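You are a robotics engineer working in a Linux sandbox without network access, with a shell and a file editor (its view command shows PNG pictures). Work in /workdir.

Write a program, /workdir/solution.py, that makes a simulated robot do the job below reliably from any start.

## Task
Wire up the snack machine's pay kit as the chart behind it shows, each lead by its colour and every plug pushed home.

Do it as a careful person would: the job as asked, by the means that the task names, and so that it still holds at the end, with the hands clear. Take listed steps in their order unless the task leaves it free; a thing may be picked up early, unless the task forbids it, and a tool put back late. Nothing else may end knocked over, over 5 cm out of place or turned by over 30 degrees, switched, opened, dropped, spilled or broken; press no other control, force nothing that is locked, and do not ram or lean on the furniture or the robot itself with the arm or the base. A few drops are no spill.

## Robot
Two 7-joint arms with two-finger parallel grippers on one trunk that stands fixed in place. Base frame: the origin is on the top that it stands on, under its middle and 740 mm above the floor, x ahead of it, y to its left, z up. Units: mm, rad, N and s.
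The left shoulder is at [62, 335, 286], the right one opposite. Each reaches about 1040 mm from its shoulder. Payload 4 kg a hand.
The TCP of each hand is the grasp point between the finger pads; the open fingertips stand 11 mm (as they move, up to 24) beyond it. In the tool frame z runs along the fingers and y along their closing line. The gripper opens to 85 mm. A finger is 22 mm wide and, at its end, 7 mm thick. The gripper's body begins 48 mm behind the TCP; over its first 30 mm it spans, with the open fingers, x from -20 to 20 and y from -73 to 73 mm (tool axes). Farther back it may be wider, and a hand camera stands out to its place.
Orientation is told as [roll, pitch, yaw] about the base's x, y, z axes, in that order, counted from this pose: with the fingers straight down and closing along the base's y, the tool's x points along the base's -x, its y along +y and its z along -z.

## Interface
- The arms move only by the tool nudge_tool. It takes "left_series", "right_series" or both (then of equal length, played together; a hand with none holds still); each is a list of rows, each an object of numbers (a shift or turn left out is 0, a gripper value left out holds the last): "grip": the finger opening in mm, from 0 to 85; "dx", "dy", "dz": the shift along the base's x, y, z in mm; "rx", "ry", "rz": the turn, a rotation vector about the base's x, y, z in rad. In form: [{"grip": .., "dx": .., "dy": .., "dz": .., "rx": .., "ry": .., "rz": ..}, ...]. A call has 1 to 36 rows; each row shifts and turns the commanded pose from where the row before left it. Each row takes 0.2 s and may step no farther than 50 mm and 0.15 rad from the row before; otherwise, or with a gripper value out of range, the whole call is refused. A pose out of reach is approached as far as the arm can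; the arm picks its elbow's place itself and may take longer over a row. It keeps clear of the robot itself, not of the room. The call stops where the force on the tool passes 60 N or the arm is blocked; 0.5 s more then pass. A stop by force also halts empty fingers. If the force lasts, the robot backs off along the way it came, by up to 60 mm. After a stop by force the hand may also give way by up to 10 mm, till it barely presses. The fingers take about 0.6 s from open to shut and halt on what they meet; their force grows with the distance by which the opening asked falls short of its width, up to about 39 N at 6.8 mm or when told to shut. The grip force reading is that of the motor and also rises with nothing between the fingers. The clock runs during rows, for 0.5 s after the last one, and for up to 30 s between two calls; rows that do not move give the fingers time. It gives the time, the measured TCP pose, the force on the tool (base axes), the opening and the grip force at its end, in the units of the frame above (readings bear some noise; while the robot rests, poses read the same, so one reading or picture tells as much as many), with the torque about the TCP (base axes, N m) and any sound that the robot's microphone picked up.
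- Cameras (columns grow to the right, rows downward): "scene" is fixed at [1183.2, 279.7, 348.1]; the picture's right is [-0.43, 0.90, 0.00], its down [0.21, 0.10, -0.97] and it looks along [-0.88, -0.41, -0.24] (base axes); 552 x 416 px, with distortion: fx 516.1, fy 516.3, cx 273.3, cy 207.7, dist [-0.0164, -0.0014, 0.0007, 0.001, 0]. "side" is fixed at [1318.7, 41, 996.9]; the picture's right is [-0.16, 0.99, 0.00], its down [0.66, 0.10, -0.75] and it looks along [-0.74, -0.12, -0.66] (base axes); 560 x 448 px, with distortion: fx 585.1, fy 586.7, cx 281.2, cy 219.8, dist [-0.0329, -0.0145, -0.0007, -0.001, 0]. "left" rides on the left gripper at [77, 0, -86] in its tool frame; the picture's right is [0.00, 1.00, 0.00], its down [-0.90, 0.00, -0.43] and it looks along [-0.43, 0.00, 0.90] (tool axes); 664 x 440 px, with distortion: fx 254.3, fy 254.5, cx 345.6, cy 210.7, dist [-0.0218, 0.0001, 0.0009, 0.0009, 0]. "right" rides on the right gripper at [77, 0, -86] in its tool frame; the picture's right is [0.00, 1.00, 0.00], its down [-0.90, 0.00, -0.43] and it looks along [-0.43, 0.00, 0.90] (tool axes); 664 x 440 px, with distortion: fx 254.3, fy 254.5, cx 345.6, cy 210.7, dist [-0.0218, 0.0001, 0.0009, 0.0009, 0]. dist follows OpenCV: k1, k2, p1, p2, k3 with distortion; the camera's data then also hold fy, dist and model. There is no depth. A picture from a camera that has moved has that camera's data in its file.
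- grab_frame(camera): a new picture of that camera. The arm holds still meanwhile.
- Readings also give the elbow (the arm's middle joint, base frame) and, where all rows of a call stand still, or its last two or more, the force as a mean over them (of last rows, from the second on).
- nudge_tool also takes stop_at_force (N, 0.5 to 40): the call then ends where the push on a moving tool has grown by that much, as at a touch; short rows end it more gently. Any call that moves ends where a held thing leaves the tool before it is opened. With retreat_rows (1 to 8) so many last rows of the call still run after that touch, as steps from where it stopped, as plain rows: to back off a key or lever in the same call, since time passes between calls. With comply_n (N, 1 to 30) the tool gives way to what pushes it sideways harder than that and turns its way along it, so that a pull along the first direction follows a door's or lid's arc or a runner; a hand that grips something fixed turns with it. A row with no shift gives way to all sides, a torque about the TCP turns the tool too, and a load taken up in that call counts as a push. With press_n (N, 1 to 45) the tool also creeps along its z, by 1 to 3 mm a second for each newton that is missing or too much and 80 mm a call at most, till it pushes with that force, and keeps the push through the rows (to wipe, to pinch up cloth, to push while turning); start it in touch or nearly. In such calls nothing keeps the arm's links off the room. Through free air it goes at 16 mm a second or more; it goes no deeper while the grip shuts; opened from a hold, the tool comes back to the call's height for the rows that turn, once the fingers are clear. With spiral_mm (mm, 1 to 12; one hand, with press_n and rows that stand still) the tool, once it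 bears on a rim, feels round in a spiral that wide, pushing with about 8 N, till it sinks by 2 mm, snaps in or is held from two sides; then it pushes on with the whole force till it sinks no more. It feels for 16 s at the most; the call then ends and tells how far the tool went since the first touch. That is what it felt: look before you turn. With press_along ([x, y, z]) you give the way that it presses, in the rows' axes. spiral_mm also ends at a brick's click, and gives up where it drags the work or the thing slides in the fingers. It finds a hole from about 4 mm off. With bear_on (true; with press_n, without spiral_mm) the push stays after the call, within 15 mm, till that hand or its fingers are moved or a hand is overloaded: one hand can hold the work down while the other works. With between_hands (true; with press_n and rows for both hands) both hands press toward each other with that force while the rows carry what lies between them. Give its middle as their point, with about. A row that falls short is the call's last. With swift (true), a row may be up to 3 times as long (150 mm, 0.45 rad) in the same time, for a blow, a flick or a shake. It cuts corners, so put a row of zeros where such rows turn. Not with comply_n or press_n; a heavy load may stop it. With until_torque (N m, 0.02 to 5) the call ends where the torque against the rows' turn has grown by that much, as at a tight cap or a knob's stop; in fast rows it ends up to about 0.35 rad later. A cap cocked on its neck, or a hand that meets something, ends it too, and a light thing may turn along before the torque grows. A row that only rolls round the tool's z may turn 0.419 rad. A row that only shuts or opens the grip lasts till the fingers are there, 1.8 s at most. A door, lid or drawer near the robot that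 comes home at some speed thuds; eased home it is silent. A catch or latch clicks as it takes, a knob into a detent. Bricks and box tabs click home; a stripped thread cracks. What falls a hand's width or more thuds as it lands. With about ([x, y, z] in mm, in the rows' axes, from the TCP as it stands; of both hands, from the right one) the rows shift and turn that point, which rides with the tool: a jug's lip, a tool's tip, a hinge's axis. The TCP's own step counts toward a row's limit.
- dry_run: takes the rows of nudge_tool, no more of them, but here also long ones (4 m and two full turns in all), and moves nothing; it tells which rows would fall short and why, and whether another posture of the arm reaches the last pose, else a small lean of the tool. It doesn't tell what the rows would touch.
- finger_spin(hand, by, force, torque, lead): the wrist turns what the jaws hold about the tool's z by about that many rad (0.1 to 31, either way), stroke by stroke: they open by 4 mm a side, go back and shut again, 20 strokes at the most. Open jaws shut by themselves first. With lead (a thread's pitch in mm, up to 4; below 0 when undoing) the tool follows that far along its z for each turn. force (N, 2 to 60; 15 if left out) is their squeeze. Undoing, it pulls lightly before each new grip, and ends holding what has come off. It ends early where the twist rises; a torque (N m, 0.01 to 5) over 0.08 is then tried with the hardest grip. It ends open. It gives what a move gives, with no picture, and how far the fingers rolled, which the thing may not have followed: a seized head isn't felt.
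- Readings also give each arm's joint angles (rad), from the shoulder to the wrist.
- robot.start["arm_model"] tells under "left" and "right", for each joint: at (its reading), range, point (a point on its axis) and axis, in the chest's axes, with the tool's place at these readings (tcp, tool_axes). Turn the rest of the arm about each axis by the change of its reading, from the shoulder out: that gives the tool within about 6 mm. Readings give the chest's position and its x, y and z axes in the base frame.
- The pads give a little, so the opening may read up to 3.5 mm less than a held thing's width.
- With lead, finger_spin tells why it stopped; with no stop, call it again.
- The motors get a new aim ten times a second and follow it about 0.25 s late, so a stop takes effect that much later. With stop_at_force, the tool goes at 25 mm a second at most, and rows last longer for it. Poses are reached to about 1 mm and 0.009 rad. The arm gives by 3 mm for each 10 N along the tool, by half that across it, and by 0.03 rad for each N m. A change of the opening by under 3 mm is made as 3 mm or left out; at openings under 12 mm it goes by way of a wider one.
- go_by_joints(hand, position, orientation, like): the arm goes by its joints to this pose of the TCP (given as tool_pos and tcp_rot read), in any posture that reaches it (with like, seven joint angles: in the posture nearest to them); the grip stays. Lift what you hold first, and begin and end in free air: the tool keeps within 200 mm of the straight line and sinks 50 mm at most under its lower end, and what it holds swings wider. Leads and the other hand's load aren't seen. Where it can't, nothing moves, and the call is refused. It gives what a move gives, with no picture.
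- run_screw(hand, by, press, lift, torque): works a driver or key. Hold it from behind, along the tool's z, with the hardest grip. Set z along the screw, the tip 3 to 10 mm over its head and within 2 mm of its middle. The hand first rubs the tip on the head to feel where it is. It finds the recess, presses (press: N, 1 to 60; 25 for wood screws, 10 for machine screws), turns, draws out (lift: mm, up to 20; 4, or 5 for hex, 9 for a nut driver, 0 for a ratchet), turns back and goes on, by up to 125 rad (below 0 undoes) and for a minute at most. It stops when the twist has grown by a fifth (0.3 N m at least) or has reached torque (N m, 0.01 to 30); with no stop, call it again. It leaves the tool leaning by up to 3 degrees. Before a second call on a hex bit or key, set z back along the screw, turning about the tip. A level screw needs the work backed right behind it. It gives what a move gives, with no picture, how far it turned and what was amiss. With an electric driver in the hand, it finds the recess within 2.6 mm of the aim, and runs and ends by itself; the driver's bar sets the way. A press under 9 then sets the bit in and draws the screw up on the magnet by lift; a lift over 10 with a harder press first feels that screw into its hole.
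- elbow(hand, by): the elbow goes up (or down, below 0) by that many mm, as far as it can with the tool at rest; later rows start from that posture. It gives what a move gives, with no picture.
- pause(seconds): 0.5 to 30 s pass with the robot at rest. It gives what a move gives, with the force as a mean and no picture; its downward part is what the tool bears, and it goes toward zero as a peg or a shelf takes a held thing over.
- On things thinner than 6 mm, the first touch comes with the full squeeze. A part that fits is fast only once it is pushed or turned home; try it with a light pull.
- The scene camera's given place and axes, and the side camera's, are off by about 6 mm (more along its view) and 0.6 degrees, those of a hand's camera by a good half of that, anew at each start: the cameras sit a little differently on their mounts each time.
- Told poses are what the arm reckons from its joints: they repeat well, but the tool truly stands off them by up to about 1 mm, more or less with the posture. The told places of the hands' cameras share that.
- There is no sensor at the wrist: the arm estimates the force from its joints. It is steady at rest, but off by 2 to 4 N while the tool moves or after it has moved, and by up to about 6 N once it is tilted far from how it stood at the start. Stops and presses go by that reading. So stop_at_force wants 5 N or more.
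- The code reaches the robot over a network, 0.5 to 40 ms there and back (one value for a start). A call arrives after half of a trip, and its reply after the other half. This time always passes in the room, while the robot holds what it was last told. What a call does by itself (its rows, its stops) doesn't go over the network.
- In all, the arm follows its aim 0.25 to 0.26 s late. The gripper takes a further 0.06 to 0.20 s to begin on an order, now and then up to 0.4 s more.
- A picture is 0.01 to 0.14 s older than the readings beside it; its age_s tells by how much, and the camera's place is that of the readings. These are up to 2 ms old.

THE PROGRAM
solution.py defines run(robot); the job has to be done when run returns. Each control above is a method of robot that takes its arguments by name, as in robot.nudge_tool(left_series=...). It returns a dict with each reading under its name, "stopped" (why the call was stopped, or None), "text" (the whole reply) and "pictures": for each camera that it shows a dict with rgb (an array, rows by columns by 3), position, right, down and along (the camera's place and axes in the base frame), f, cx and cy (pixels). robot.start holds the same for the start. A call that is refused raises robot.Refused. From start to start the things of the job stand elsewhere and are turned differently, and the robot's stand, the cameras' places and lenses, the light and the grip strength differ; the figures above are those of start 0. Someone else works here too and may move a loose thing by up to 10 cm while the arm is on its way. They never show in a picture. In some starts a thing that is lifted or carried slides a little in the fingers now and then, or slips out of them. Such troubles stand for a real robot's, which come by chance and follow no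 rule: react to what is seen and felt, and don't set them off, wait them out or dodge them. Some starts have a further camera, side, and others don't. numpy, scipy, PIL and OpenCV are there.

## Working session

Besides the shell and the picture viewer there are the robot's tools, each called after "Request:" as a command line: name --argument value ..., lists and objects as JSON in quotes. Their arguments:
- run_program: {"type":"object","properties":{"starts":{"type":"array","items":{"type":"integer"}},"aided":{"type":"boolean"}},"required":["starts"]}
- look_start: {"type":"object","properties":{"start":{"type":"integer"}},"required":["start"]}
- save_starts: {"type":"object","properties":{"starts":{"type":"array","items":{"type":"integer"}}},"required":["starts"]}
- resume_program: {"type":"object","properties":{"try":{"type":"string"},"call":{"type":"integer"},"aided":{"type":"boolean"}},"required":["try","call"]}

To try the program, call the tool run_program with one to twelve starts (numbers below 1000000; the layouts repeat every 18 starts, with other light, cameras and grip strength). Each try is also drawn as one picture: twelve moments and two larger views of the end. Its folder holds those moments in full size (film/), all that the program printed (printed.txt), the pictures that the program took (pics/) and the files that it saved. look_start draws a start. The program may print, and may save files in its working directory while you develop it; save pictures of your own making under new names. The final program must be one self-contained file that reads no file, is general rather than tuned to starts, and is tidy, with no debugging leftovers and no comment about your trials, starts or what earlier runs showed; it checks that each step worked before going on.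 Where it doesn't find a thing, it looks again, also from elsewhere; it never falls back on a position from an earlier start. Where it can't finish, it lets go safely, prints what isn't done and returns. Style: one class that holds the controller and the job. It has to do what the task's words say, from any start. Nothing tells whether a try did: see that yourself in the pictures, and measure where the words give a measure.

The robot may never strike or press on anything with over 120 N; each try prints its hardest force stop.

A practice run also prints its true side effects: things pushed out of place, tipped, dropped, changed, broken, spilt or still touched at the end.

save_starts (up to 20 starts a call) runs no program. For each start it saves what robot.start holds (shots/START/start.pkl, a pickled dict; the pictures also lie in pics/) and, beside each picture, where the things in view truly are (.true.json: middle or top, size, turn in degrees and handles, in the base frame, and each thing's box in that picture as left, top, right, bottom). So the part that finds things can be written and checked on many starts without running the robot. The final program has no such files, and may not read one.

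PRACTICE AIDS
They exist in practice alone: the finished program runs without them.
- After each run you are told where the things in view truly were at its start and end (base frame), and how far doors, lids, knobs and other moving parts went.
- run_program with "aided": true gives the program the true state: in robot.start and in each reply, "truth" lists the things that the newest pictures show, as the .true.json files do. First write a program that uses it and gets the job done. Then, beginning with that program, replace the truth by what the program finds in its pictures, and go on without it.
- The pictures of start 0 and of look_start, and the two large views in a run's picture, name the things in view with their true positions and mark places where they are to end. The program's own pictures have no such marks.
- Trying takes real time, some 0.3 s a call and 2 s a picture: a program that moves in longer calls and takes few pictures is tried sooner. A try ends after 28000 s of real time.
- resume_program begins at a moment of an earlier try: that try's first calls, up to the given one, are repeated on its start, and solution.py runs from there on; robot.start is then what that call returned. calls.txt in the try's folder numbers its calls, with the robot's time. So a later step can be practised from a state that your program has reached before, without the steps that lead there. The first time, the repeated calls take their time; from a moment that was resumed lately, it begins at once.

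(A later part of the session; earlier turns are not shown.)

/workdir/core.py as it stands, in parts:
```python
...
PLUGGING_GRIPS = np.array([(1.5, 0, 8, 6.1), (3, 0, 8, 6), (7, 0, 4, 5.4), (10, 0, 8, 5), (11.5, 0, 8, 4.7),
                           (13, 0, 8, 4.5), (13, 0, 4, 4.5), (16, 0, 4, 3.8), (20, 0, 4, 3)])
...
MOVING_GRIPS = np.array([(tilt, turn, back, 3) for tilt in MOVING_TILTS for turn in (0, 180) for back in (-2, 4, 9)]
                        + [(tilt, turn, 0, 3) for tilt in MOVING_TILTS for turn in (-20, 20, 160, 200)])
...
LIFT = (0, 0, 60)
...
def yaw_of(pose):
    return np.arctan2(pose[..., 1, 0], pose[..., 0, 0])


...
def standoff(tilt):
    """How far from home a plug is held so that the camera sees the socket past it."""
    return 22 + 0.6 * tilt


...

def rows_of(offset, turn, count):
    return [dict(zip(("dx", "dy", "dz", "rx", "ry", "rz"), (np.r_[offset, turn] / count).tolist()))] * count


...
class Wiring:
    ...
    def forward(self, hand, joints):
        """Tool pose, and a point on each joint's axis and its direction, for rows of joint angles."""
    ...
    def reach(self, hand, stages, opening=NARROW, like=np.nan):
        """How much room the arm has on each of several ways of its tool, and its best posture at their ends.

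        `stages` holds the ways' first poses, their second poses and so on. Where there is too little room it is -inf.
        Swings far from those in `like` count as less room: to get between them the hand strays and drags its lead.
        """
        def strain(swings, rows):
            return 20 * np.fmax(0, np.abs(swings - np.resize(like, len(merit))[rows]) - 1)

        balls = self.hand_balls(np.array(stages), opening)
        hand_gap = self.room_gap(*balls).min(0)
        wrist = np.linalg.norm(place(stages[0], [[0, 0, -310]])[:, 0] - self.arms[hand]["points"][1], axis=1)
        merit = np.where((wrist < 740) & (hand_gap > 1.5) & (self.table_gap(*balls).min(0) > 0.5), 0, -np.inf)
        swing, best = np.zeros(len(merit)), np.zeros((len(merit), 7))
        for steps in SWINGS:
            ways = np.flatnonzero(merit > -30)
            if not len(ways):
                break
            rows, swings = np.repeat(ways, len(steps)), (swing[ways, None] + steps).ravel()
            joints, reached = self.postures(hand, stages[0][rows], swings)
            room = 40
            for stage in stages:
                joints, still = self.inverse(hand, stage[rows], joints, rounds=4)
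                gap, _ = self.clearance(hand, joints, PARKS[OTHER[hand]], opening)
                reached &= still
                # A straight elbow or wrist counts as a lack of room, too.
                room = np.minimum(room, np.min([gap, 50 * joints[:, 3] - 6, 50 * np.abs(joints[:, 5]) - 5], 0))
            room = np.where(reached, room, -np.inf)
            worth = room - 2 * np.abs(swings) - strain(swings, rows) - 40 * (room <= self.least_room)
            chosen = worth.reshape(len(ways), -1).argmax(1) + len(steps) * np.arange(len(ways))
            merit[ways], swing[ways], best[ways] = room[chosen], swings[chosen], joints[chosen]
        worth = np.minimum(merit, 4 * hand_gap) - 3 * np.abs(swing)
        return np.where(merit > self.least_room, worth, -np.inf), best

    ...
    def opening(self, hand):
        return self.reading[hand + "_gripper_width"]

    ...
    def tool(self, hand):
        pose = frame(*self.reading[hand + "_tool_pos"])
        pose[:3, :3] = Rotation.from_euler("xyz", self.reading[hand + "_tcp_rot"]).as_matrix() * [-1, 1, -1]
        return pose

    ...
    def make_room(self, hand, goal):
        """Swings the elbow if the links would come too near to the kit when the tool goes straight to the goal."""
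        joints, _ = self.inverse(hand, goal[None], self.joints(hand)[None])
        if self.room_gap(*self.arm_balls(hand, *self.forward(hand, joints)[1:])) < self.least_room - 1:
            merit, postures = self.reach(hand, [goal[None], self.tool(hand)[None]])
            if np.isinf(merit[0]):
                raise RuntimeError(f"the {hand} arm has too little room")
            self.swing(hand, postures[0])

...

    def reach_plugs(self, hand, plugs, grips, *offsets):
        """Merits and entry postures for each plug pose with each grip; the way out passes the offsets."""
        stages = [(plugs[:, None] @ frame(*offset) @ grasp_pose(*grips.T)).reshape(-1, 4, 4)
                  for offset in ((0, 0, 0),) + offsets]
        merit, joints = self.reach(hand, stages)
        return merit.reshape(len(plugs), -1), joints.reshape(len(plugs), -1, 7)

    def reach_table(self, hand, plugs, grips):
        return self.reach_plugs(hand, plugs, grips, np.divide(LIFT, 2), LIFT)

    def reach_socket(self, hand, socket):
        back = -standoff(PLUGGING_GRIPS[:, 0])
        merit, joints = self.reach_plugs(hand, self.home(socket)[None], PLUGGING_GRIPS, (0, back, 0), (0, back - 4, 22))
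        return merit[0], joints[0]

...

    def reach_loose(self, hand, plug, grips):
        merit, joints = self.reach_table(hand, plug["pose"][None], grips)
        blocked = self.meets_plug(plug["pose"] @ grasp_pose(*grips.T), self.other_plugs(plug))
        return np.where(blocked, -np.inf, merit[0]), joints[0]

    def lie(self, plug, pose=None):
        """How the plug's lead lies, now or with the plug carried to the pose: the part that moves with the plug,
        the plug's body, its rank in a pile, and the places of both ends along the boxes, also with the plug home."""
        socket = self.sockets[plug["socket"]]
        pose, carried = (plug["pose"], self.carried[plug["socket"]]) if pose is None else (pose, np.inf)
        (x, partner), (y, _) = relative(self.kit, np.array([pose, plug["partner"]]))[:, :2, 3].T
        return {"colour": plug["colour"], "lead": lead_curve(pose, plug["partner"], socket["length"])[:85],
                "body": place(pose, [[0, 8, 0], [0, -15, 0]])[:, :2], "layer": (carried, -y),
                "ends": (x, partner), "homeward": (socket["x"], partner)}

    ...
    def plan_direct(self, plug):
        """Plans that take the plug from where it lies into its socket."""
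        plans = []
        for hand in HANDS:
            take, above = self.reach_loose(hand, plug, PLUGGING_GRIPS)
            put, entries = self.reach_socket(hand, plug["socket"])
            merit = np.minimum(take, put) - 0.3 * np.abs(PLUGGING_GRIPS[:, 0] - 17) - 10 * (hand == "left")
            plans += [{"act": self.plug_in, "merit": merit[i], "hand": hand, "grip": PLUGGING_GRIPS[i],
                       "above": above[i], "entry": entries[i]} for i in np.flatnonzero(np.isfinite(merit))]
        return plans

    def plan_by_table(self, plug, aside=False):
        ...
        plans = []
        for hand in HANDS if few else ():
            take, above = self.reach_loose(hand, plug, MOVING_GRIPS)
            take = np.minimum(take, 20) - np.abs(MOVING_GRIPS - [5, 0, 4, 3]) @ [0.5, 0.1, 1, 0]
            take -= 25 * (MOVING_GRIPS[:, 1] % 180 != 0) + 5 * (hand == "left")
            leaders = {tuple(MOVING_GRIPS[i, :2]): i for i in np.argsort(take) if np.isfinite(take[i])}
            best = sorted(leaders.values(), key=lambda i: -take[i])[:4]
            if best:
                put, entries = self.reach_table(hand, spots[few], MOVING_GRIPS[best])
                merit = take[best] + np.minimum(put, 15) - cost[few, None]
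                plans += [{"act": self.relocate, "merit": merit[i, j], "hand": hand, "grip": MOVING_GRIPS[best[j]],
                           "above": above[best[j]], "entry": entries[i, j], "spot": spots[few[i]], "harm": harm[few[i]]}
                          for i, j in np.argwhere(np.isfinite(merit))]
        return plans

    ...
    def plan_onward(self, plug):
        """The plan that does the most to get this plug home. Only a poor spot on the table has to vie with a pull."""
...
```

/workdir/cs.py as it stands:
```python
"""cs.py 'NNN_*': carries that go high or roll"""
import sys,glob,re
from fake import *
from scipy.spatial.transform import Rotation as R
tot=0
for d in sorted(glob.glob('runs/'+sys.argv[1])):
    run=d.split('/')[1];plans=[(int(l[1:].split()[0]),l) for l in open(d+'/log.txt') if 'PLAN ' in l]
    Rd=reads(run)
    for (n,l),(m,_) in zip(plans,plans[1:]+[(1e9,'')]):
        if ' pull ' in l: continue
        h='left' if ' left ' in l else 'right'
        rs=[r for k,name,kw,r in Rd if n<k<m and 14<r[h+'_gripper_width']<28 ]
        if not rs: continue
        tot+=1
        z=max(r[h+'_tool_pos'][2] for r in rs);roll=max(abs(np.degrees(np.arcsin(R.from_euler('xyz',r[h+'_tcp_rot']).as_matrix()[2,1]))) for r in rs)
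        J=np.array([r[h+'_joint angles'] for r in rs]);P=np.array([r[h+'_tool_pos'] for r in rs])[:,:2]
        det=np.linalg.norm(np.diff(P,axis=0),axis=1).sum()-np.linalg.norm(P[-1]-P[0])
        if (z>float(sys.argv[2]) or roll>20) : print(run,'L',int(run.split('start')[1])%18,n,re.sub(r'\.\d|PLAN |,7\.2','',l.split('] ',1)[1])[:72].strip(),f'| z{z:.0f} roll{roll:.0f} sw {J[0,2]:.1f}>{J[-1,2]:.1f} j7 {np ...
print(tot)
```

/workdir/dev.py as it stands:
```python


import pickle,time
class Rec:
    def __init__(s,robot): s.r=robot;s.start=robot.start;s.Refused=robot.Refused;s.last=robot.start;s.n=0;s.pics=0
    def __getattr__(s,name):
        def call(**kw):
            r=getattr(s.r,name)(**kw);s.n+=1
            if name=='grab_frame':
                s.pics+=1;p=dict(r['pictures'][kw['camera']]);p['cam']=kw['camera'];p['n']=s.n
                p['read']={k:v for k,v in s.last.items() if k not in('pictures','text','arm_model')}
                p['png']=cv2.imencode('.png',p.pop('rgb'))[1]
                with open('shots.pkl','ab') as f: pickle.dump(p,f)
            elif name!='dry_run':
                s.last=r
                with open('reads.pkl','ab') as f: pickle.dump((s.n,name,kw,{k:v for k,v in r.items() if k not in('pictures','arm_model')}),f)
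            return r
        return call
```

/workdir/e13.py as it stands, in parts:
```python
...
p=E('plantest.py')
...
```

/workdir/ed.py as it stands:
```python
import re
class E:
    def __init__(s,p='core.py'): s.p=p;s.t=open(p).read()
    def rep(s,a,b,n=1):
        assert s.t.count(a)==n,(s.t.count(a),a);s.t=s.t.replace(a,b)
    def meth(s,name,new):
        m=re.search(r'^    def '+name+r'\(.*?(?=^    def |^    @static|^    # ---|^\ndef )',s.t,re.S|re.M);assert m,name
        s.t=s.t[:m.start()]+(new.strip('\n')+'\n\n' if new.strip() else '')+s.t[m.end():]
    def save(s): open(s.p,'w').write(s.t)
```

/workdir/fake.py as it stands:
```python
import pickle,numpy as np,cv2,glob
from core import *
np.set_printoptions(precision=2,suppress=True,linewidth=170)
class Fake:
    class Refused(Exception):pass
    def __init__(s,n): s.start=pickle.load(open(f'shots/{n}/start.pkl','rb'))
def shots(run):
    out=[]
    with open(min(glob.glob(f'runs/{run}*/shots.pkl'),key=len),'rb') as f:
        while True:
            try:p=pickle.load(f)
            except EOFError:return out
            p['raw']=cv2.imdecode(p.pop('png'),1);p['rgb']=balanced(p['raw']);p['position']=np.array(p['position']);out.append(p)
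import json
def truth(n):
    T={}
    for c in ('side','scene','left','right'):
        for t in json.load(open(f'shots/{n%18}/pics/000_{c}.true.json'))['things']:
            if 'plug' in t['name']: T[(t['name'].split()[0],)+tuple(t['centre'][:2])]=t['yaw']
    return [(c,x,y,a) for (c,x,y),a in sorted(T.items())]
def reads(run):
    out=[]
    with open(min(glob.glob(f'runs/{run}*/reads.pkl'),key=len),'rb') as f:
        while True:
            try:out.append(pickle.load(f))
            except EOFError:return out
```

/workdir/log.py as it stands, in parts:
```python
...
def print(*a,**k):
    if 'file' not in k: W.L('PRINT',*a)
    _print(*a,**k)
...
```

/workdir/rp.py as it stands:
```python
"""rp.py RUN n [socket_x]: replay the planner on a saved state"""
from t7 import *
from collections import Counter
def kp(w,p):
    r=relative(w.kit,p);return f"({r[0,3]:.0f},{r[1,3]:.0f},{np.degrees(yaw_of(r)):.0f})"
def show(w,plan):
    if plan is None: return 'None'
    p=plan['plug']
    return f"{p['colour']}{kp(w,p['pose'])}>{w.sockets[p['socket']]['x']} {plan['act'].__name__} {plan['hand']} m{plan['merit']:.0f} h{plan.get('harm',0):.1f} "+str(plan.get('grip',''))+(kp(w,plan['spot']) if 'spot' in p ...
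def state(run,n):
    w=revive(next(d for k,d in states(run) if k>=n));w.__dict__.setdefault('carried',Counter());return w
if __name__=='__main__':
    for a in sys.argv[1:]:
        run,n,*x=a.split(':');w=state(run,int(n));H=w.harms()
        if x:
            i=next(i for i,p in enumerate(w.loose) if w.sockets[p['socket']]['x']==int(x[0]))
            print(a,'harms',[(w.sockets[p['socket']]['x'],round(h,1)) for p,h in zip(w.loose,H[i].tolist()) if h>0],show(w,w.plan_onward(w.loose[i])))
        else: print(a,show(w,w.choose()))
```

```bash
cd /workdir && python3 - <<'EOF'
from ed import *
e=E()
e.rep('''        Swings far from those in `like` count as less room: to get between them the hand strays and drags its lead.
        """
        def strain(swings, rows):
            return 20 * np.fmax(0, np.abs(swings - np.resize(like, len(merit))[rows]) - 1)

''','''        Swings near to those in `like` are preferred.
        """
''')
e.rep('''        swing, best = np.zeros(len(merit)), np.zeros((len(merit), 7))
''','''        swing, best, like = np.zeros(len(merit)), np.zeros((len(merit), 7)), np.resize(like, len(merit))
''')
e.rep('''strain(swings, rows) - 40''','''straying(swings, like[rows]) - 40''')
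e.rep('''def rows_of(offset''','''def straying(swings, others):
    """The cost of a carry between swings of the elbow: between far ones the hand strays and drags the lead about."""
    return 20 * np.fmax(0, np.abs(swings - others) - 1)


def rows_of(offset''')
e.rep('''self.reach(hand, [goal[None], self.tool(hand)[None]])''','''self.reach(hand, [goal[None], self.tool(hand)[None]], like=self.joints(hand)[2])''')
e.rep('''    def reach_plugs(self, hand, plugs, grips, *offsets):''','''    def reach_plugs(self, hand, plugs, grips, like, *offsets):''')
e.rep('''        merit, joints = self.reach(hand, stages)
        return merit.reshape''','''        merit, joints = self.reach(hand, stages, like=like)
        return merit.reshape''')
e.rep('''    def reach_table(self, hand, plugs, grips):
        return self.reach_plugs(hand, plugs, grips, np.divide(LIFT, 2), LIFT)
''','''    def reach_table(self, hand, plugs, grips, like=np.nan):
        return self.reach_plugs(hand, plugs, grips, like, np.divide(LIFT, 2), LIFT)
''')
e.rep('''    def reach_socket(self, hand, socket):
        back = -standoff(PLUGGING_GRIPS[:, 0])
        merit, joints = self.reach_plugs(hand, self.home(socket)[None], PLUGGING_GRIPS, (0, back, 0), (0, back - 4, 22))
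''','''    def reach_socket(self, hand, socket, like=np.nan):
        home, back = self.home(socket), -standoff(PLUGGING_GRIPS[:, 0])
        merit, joints = self.reach_plugs(hand, home[None], PLUGGING_GRIPS, like, (0, back, 0), (0, back - 4, 22))
''')
e.rep('''    def reach_loose(self, hand, plug, grips):
        merit, joints = self.reach_table(hand, plug["pose"][None], grips)
''','''    def reach_loose(self, hand, plug, grips, like=np.nan):
        merit, joints = self.reach_table(hand, plug["pose"][None], grips, like)
''')
e.rep('''            take, above = self.reach_loose(hand, plug, PLUGGING_GRIPS)
            put, entries = self.reach_socket(hand, plug["socket"])
            merit = np.minimum(take, put) - 0.3 * np.abs(PLUGGING_GRIPS[:, 0] - 17) - 10 * (hand == "left")
''','''            _, entries = self.reach_socket(hand, plug["socket"])
            take, above = self.reach_loose(hand, plug, PLUGGING_GRIPS, entries[:, 2])
            put, entries = self.reach_socket(hand, plug["socket"], above[:, 2])
            merit = np.minimum(take, put) - straying(above[:, 2], entries[:, 2])
            merit -= 0.3 * np.abs(PLUGGING_GRIPS[:, 0] - 17) + 10 * (hand == "left")
''')
e.rep('''                put, entries = self.reach_table(hand, spots[few], MOVING_GRIPS[best])
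                merit = take[best] + np.minimum(put, 15) - cost[few, None]
''','''                put, entries = self.reach_table(hand, spots[few], MOVING_GRIPS[best], above[best, 2])
                merit = take[best] + np.minimum(put, 15) - cost[few, None] - straying(above[best, 2], entries[..., 2])
''')
e.save()
EOF
cat > q10.py <<'EOF'
import sys
from rp import *
for a in sys.argv[1:]:
    run,n,x=a.split(':');w=state(run,int(n));p=next(p for p in w.loose if w.sockets[p['socket']]['x']==int(x))
    for s in w.sockets: s.pop('spots',None)
    q=w.plan_onward(p);way=[q['above']]+q['way'];line=np.concatenate([np.linspace(a_,b_,12) for a_,b_ in zip(way,way[1:])]);T=w.forward(q['hand'],line)[0]
    det=np.linalg.norm(np.diff(T[:,:2,3],axis=0),axis=1).sum()-np.linalg.norm(T[-1,:2,3]-T[0,:2,3])
    print(a,show(w,q),f"sw {q['above'][2]:.1f}>{q['entry'][2]:.1f} z{T[:,2,3].max():.0f} roll{np.degrees(np.arcsin(abs(T[:,2,1]).max())):.0f} det{det:.0f}",flush=True)
EOF
(python3 q10.py 045_start252:85:-190 045_start252:111:-190 045_start255:186:-190 045_start256:50:-310 043_start119:126:310 > pa.txt 2>&1 & python3 q10.py 045_start261:131:-190 045_start262:215:-75 045_start265:49:-310 045_start266:56:-310 045_start266:224:-190 > pb.txt 2>&1; wait); cat pa.txt pb.txt
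```

```text
045_start252:85:-190 red(-219,-124,-20)>-190 relocate right m51 h0.0 [30  0  4  3](-210,-90,-0) sw -1.6>-1.5 z89 roll0 det0
045_start252:111:-190 red(-209,-95,27)>-190 plug_in right m29 h0.0 [20.  0.  4.  3.] sw -1.4>-1.6 z89 roll0 det0
045_start255:186:-190 red(-269,-25,-4)>-190 relocate right m38 h0.0 [50  0  9  3](-240,-48,-0) sw -1.5>-1.4 z87 roll0 det0
045_start256:50:-310 yellow(-292,-185,8)>-310 relocate right m37 h0.0 [20  0  4  3](-180,-65,-0) sw -1.4>-1.6 z89 roll0 det4
043_start119:126:310 blue(292,-140,7)>310 plug_in left m12 h0.0 [7.  0.  4.  5.4] sw -1.2>-0.2 z109 roll2 det16
045_start261:131:-190 red(-214,-111,30)>-190 plug_in right m29 h0.0 [20.  0.  4.  3.] sw -1.4>-1.6 z89 roll1 det0
045_start262:215:-75 red(-112,-24,19)>-75 plug_in right m36 h0.0 [13.   0.   8.   4.5] sw 1.0>1.0 z92 roll0 det9
045_start265:49:-310 yellow(-308,-101,12)>-310 relocate right m38 h0.1 [40  0  4  3](-240,-48,0) sw 0.7>-0.0 z88 roll0 det0
045_start266:56:-310 yellow(-292,-132,-0)>-310 relocate right m41 h0.0 [30  0  4  3](-210,-65,0) sw -1.5>-1.6 z89 roll0 det1
045_start266:224:-190 red(-139,-60,11)>-190 plug_in right m34 h0.0 [13.   0.   8.   4.5] sw -1.5>-1.6 z90 roll0 det0
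```

```bash
cd /workdir && cat > q11.py <<'EOF'
import sys,glob,re
from fake import *
for d in sorted(glob.glob('runs/'+sys.argv[1])):
    run=d.split('/')[1];plans=[(int(l[1:].split()[0]),l) for l in open(d+'/log.txt') if 'PLAN ' in l]
    Rd=reads(run)
    for (n,l),(m,_) in zip(plans,plans[1:]+[(1e9,'')]):
        if ' pull ' in l: continue
        h='left' if ' left ' in l else 'right'
        rs=[r for k,name,kw,r in Rd if n<k<m and 14<r[h+'_gripper_width']<28 ]
        if not rs: continue
        Y=np.degrees(np.unwrap([r[h+'_tcp_rot'][2] for r in rs]))
        if np.ptp(Y)>110: print(run,'L',int(run.split('start')[1])%18,n,re.sub(r'\.\d|PLAN |,7\.2','',l.split('] ',1)[1])[:72].strip(),f'| net {Y[-1]-Y[0]:.0f} ptp {np.ptp(Y):.0f}')
EOF
python3 q11.py '04[01345]_*'; cat plantest.py; (python3 plantest.py 0 1 2 3 4 5 6 7 8 > pt1.txt 2>&1 & python3 plantest.py 9 10 11 12 13 14 15 16 17 > pt2.txt 2>&1; wait); cat pt1.txt pt2.txt | cut -c1-220
```

```text
041_start121 L 13 141 red (-200,-124,-28) -> -190 relocate right [-10   0   4   3] m56 spot(-1 | net -332 ptp 332
041_start121 L 13 214 red (-211,-176,133) -> -75 plug_in right [13.   0.   8.   4] m36  h0/0 | net -133 ptp 134
041_start159 L 15 403 green (101,-216,-102) -> -25 plug_in right [20.  0.  4.  3.] m34  h0/0 | net 0 ptp 258
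041_start159 L 15 457 green (91,-172,165) -> -25 plug_in left [13.   0.   8.   4] m15  h0/0  0 | net 0 ptp 182
041_start159 L 15 543 green (85,-172,135) -> -25 relocate right [-10   0   4   3] m29 spot(-30 | net -131 ptp 131
043_start131 L 5 609 blue (16,-89,119) -> 25 plug_in right [3. 0. 8. 6.] m27  h0/0  0s | net 0 ptp 119
043_start131 L 5 664 blue (15,-90,116) -> 25 plug_in right [1 0.  8.  6] m21  h0/0  0s | net -115 ptp 116
043_start195 L 15 322 green (143,-202,135) -> 190 relocate right [-30   0   4   3] m-133 spot( | net -136 ptp 136
043_start195 L 15 343 green (137,-132,-134) -> 190 plug_in left [11  0.   8.   4] m-0  h0/0  0 | net 135 ptp 135
045_start252 L 0 174 red (-158,-165,-136) -> -75 plug_in right [3. 0. 8. 6.] m25  h0/0  0s | net -223 ptp 224
045_start265 L 13 144 red (-200,-119,-37) -> -190 relocate right [-10   0   4   3] m56 spot(-1 | net -323 ptp 323
045_start265 L 13 220 red (-109,-170,-161) -> -75 plug_in right [13.   0.   8.   4] m36  h0/0 | net -198 ptp 199
from fake import *
import time,sys
kits=pickle.load(open('kits2.pkl','rb'))
rng=np.random.default_rng(1)
HH=lambda p:f" !{p['harm']:.1f}"*int(p['harm']>.25)
def mk(s):
    w=Wiring(Fake(s))
    w.set_kit(*kits[s]);w.sockets=[{"x":x,"hole":h,"colour":c,"length":L,"shade":BOXES[BOXES[:,0]<x][-1,4]} for (_,xs,h,L),c in zip(CHART_ROWS,COLOURS) for x in xs]
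    w.settle_room();return w
def see(w,P):
    w.loose=w.pair_up(P);w.leads={}
    for c in COLOURS:
        so=w.sockets_for(c);E=[next((p['pose'] for p in w.loose if p['socket']==i),w.home(i)) for i in so]
        cv=lead_curve(*E,w.sockets[so[0]]['length']);cv=np.linspace(cv[:-1],cv[1:],4,axis=1,endpoint=False).reshape(-1,2);z=np.full(len(cv),3.)
        for i in w.seated&set(so): z=np.maximum(z,np.interp(np.linalg.norm(cv-w.home(i)[:2,3],axis=1),[45,160],[40,3]))
        w.leads[c]=np.c_[cv,z]
if __name__=='__main__':
  for s in map(int,sys.argv[1:]) if sys.argv[1:] else range(18):
    w=mk(s)
    P=[dict(colour=c,pose=frame(x,y,PLUG_Z,np.radians(a)),quality=1,id=i) for i,(c,x,y,a) in enumerate(truth(s))]
    o=[];t=time.time();K=lambda p:str(relative(w.kit,p)[:2,3].round().astype(int).tolist()).replace(' ','')[1:-1]
    for k in range(22):
        if len(w.seated)==8:break
        see(w,P);f=sum(w.failures.values());plan=w.choose()
        if plan is None: o.append('STUCK '+str([(p['colour'],K(p['pose'])) for p in w.loose]));break
        h=plan['hand'];act=plan['act'].__name__;so=plan['plug']['socket'];plug=next(p for p in P if p['id']==plan['plug']['id'])
        r='' if len(plan.get('way',[0]))==1 else f"/{len(plan['way'])}"
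        x=f"{w.sockets[so]['x']}{'L'*(h=='left')}"+(f"t{plan['grip'][0]:.0f}{'f'*int(plan['grip'][1]>90)}{'S'*int(plan['grip'][1]%180>0)}" if 'grip' in plan and (h=='left' or act!='plug_in') else '')+r+'COV'*int(covered(plan['plug'],w.leads))
        if act=='plug_in':
            hd=w.harm_done(plan['plug'],[w.home(so)]).sum();x+=f'!{hd:.1f}'*int(hd>.25)
            w.seated.add(so);P=[p for p in P if p is not plug]
        elif act=='relocate': w.carried[so]=k+1;x=f"[{'A'*(sum(w.failures.values())>f)}{x} {K(plug['pose'])}>{K(plan['spot'])}{HH(plan)}]";plug['pose']=plan['spot']@frame(*rng.normal(size=2)*3,0,rng.normal()*.15+np.radians((plan['grip'][1]+90)%180-90))
        else:
            hold=place(plan['tool'],[[0,0,23.7]])[0];hold[2]=PLUG_Z;d=hold-plug['pose'][:3,3];L=np.linalg.norm(d);old=K(plug['pose']);p=plan['pull'];tr=d*(p@d)/L**2
            plug['pose']=frame(*(tr+(p-tr)*np.clip(1.3-L/200,.2,1)))@plug['pose'];x=f"[PULL {x} {old}>{K(plug['pose'])} L{L:.0f}]"
        o.append(x)
    print(s,':',*o,f'{time.time()-t:.0f}s',flush=True)
Traceback (most recent call last):
  File "/workdir/plantest.py", line 24, in <module>
    see(w,P);f=sum(w.failures.values());plan=w.choose()
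                                             ~~~~~~~~^^
  File "/workdir/core.py", line 1134, in choose
    plan = self.plan_onward(plug) if harm < 0.25 else None
           ~~~~~~~~~~~~~~~~^^^^^^
  File "/workdir/core.py", line 1118, in plan_onward
    plan = self.best_of(plug, planner(plug))
                              ~~~~~~~^^^^^^
  File "/workdir/core.py", line 1037, in plan_by_table
    used = sum(apart(spots, spot) < 1 for spot in socket["used"])
                                                  ~~~~~~^^^^^^^^
KeyError: 'used'
Traceback (most recent call last):
  File "/workdir/plantest.py", line 24, in <module>
    see(w,P);f=sum(w.failures.values());plan=w.choose()
                                             ~~~~~~~~^^
  File "/workdir/core.py", line 1134, in choose
    plan = self.plan_onward(plug) if harm < 0.25 else None
           ~~~~~~~~~~~~~~~~^^^^^^
  File "/workdir/core.py", line 1118, in plan_onward
    plan = self.best_of(plug, planner(plug))
                              ~~~~~~~^^^^^^
  File "/workdir/core.py", line 1037, in plan_by_table
    used = sum(apart(spots, spot) < 1 for spot in socket["used"])
                                                  ~~~~~~^^^^^^^^
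KeyError: 'used'
```

```bash
cd /workdir && sed -i 's/"colour":c,"length":L,/"colour":c,"length":L,"used":[],/' plantest.py && python3 - <<'EOF'
from ed import *
e=E()
e.rep('''    def lie(self, plug, pose=None):''','''    def carry_cost(self, hand, above, entries):
        """How much carries between these postures drag a lead about. Worst is to turn its plug the long way round."""
        bearings = np.unwrap(yaw_of(self.forward(hand, np.linspace(above, entries, 9))[0]), axis=0)
        return straying(above[..., 2], entries[..., 2]) + 80 * (np.abs(bearings[-1] - bearings[0]) > 3.3)

    def lie(self, plug, pose=None):''')
e.rep('''straying(above[:, 2], entries[:, 2])''','''self.carry_cost(hand, above, entries)''')
e.rep('''straying(above[best, 2], entries[..., 2])''','''self.carry_cost(hand, above[best], entries)''')
e.rep('''    """The cost of a carry between swings of the elbow: between far ones the hand strays and drags the lead about."""''','''    """How much the hand strays from a straight way while the elbow goes from one swing to another."""''')
e.save()
EOF
sed -i 's/det{det:.0f}"/det{det:.0f} turn{np.degrees(np.ptp(np.unwrap(yaw_of(T)))):.0f}"/' q10.py
python3 q10.py 045_start265:144:-190 041_start121:141:-190 045_start265:220:-75 045_start252:174:-75
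(python3 plantest.py 0 1 2 3 4 5 6 7 8 > pt1.txt 2>&1 & python3 plantest.py 9 10 11 12 13 14 15 16 17 > pt2.txt 2>&1; wait); cat pt1.txt pt2.txt | cut -c1-260; awk 'length>120 {print NR": "$0}' core.py
```

```text
045_start265:144:-190 red(-201,-120,-37)>-190 relocate left m51 h0.0 [-10   0   4   3](-180,-48,0) sw 0.4>-0.4 z100 roll3 det19 turn37
041_start121:141:-190 red(-200,-124,-28)>-190 relocate left m51 h0.0 [-10   0   4   3](-210,-90,-0) sw 0.3>-0.1 z88 roll1 det4 turn28
045_start265:220:-75 red(-109,-171,-161)>-75 plug_in left m10 h0.0 [13.   0.   4.   4.5] sw 0.5>0.5 z90 roll3 det1 turn161
045_start252:174:-75 red(-159,-165,-136)>-75 plug_in left m-1 h0.0 [16.   0.   4.   3.8] sw 0.3>0.5 z101 roll1 det9 turn136
0 : -310Lt3 [-190t-20 -220,-128>-210,-65] -190Lt2 190 -75 75 25 -25/2 310Lt13 13s
1 : 310Lt13 [-190Lt-10 -281,-94>-210,-48] [-310t50 -349,-94>-270,-48] -310Lt2 -190Lt2 190 25 -25 75/2 -75 18s
2 : -310Lt2 310Lt2 -190Lt2 190 25 [A-25t10 95,-88>120,-90] 75/2 -75 -25/2 21s
3 : [-310t10 -193,-141>-180,-65] -310Lt2 310Lt7/3 [-190t40S -272,-32>-240,-48] -190Lt2 -75 [A25t10 -5,-151>0,-240] 75 190 -25 25 38s
4 : [-310t20 -301,-196>-180,-65] -310Lt3 310Lt7/3 -190Lt2 190 -75 25 -25!0.3 75 19s
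5 : -310 -190 -75 75 25 -25 310Lt3/2 [190Lt-10/2 213,-150>120,-48] 190Lt12 20s
6 : -310 [PULL 310L 298,-46>200,-116 L48] [310Lt-10 200,-116>180,-90] 310Lt2 -190 -75 25 75 [-25Lt-10/3 113,-126>120,-90] -25Lt2/2 [190Lt-10/2 249,-92>120,-48] 190Lt12 26s
7 : -310 -190 [PULL 190L 232,-40>170,-85 L68] -75 [A75t10 7,-99>-30,-200] 25 -25Lt2/2 [310Lt-20/2 294,-145>90,-90] 310Lt2 [190Lt0 170,-85>120,-48] 190Lt12 75 54s
8 : -310 [310Lt-10/2 275,-99>90,-65] 310Lt2 -190 [190Lt-10/3 155,-108>90,-48] 190Lt12 [A-25Lt-10 21,-148>90,-90] 25 -25Lt2/2 75Lt3 -75 27s
9 : [-310t50 -335,-61>-270,-48] -310Lt2 310Lt2 -190 190 [A25t10/2 41,-123>120,-90] 75 -75/2 -25 25/2 32s
10 : [-310t30 -315,-144>-180,-65] -310Lt2 [PULL -190 -253,1>-184,-83 L88] -190 190 -75 25 310Lt7/2 [A75t10 -41,-85>-60,-200] -25 75 35s
11 : [PULL -310 -336,-31>-317,-61 L148] [-310t50S -317,-61>-180,-48] -310Lt2 310Lt7/2 -190Lt2 190/2 25 75/2 -75 [-25t40 -13,-33>-30,-48] -25 23s
12 : [-310t30 -322,-159>-180,-65] -310Lt2 310Lt13 -190Lt2 190Lt16 -75 25/2 75 -25/2 8s
13 : [-310t40 -310,-96>-240,-48] -310Lt2 310Lt12 [-190t30 -201,-125>-210,-90] -190Lt2 190 -75 25 [A-25t10 82,-48>120,-90] 75 -25/2 31s
14 : [-310t30 -286,-121>-210,-65] -310Lt2 310Lt12 190 [A25t10 69,-75>60,-240] 75 -190Lt3 -75 -25/2 25/2 31s
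15 : -310/2 [310Lt-10 297,-114>180,-90] 310Lt2 -190 -75 [A75t10 2,-122>-30,-160] 25 75 -25 [190t40S 225,-187>120,-48] 190Lt12 43s
16 : -310 [310Lt-20S/2 330,-120>150,-90] 310Lt2 -190 25 [A75t10 -49,-149>-120,-120] -75 -25 [190Lt-10/2 225,-129>90,-48] 190Lt12 75Lt3/4 48s
17 : -310 [310Lt-10 310,-70>180,-90] 310Lt2 -190 [PULL 190L 242,-95>163,-104 L48] -75 25 [A75t10 -25,-168>-30,-200] -25Lt3/2 [190Lt0 163,-104>120,-48] 190Lt12 75 55s
```

```bash
cd /workdir && cp core.py core_046.py && cat core.py dev.py log.py > solution.py
```

```text
(no output)
```

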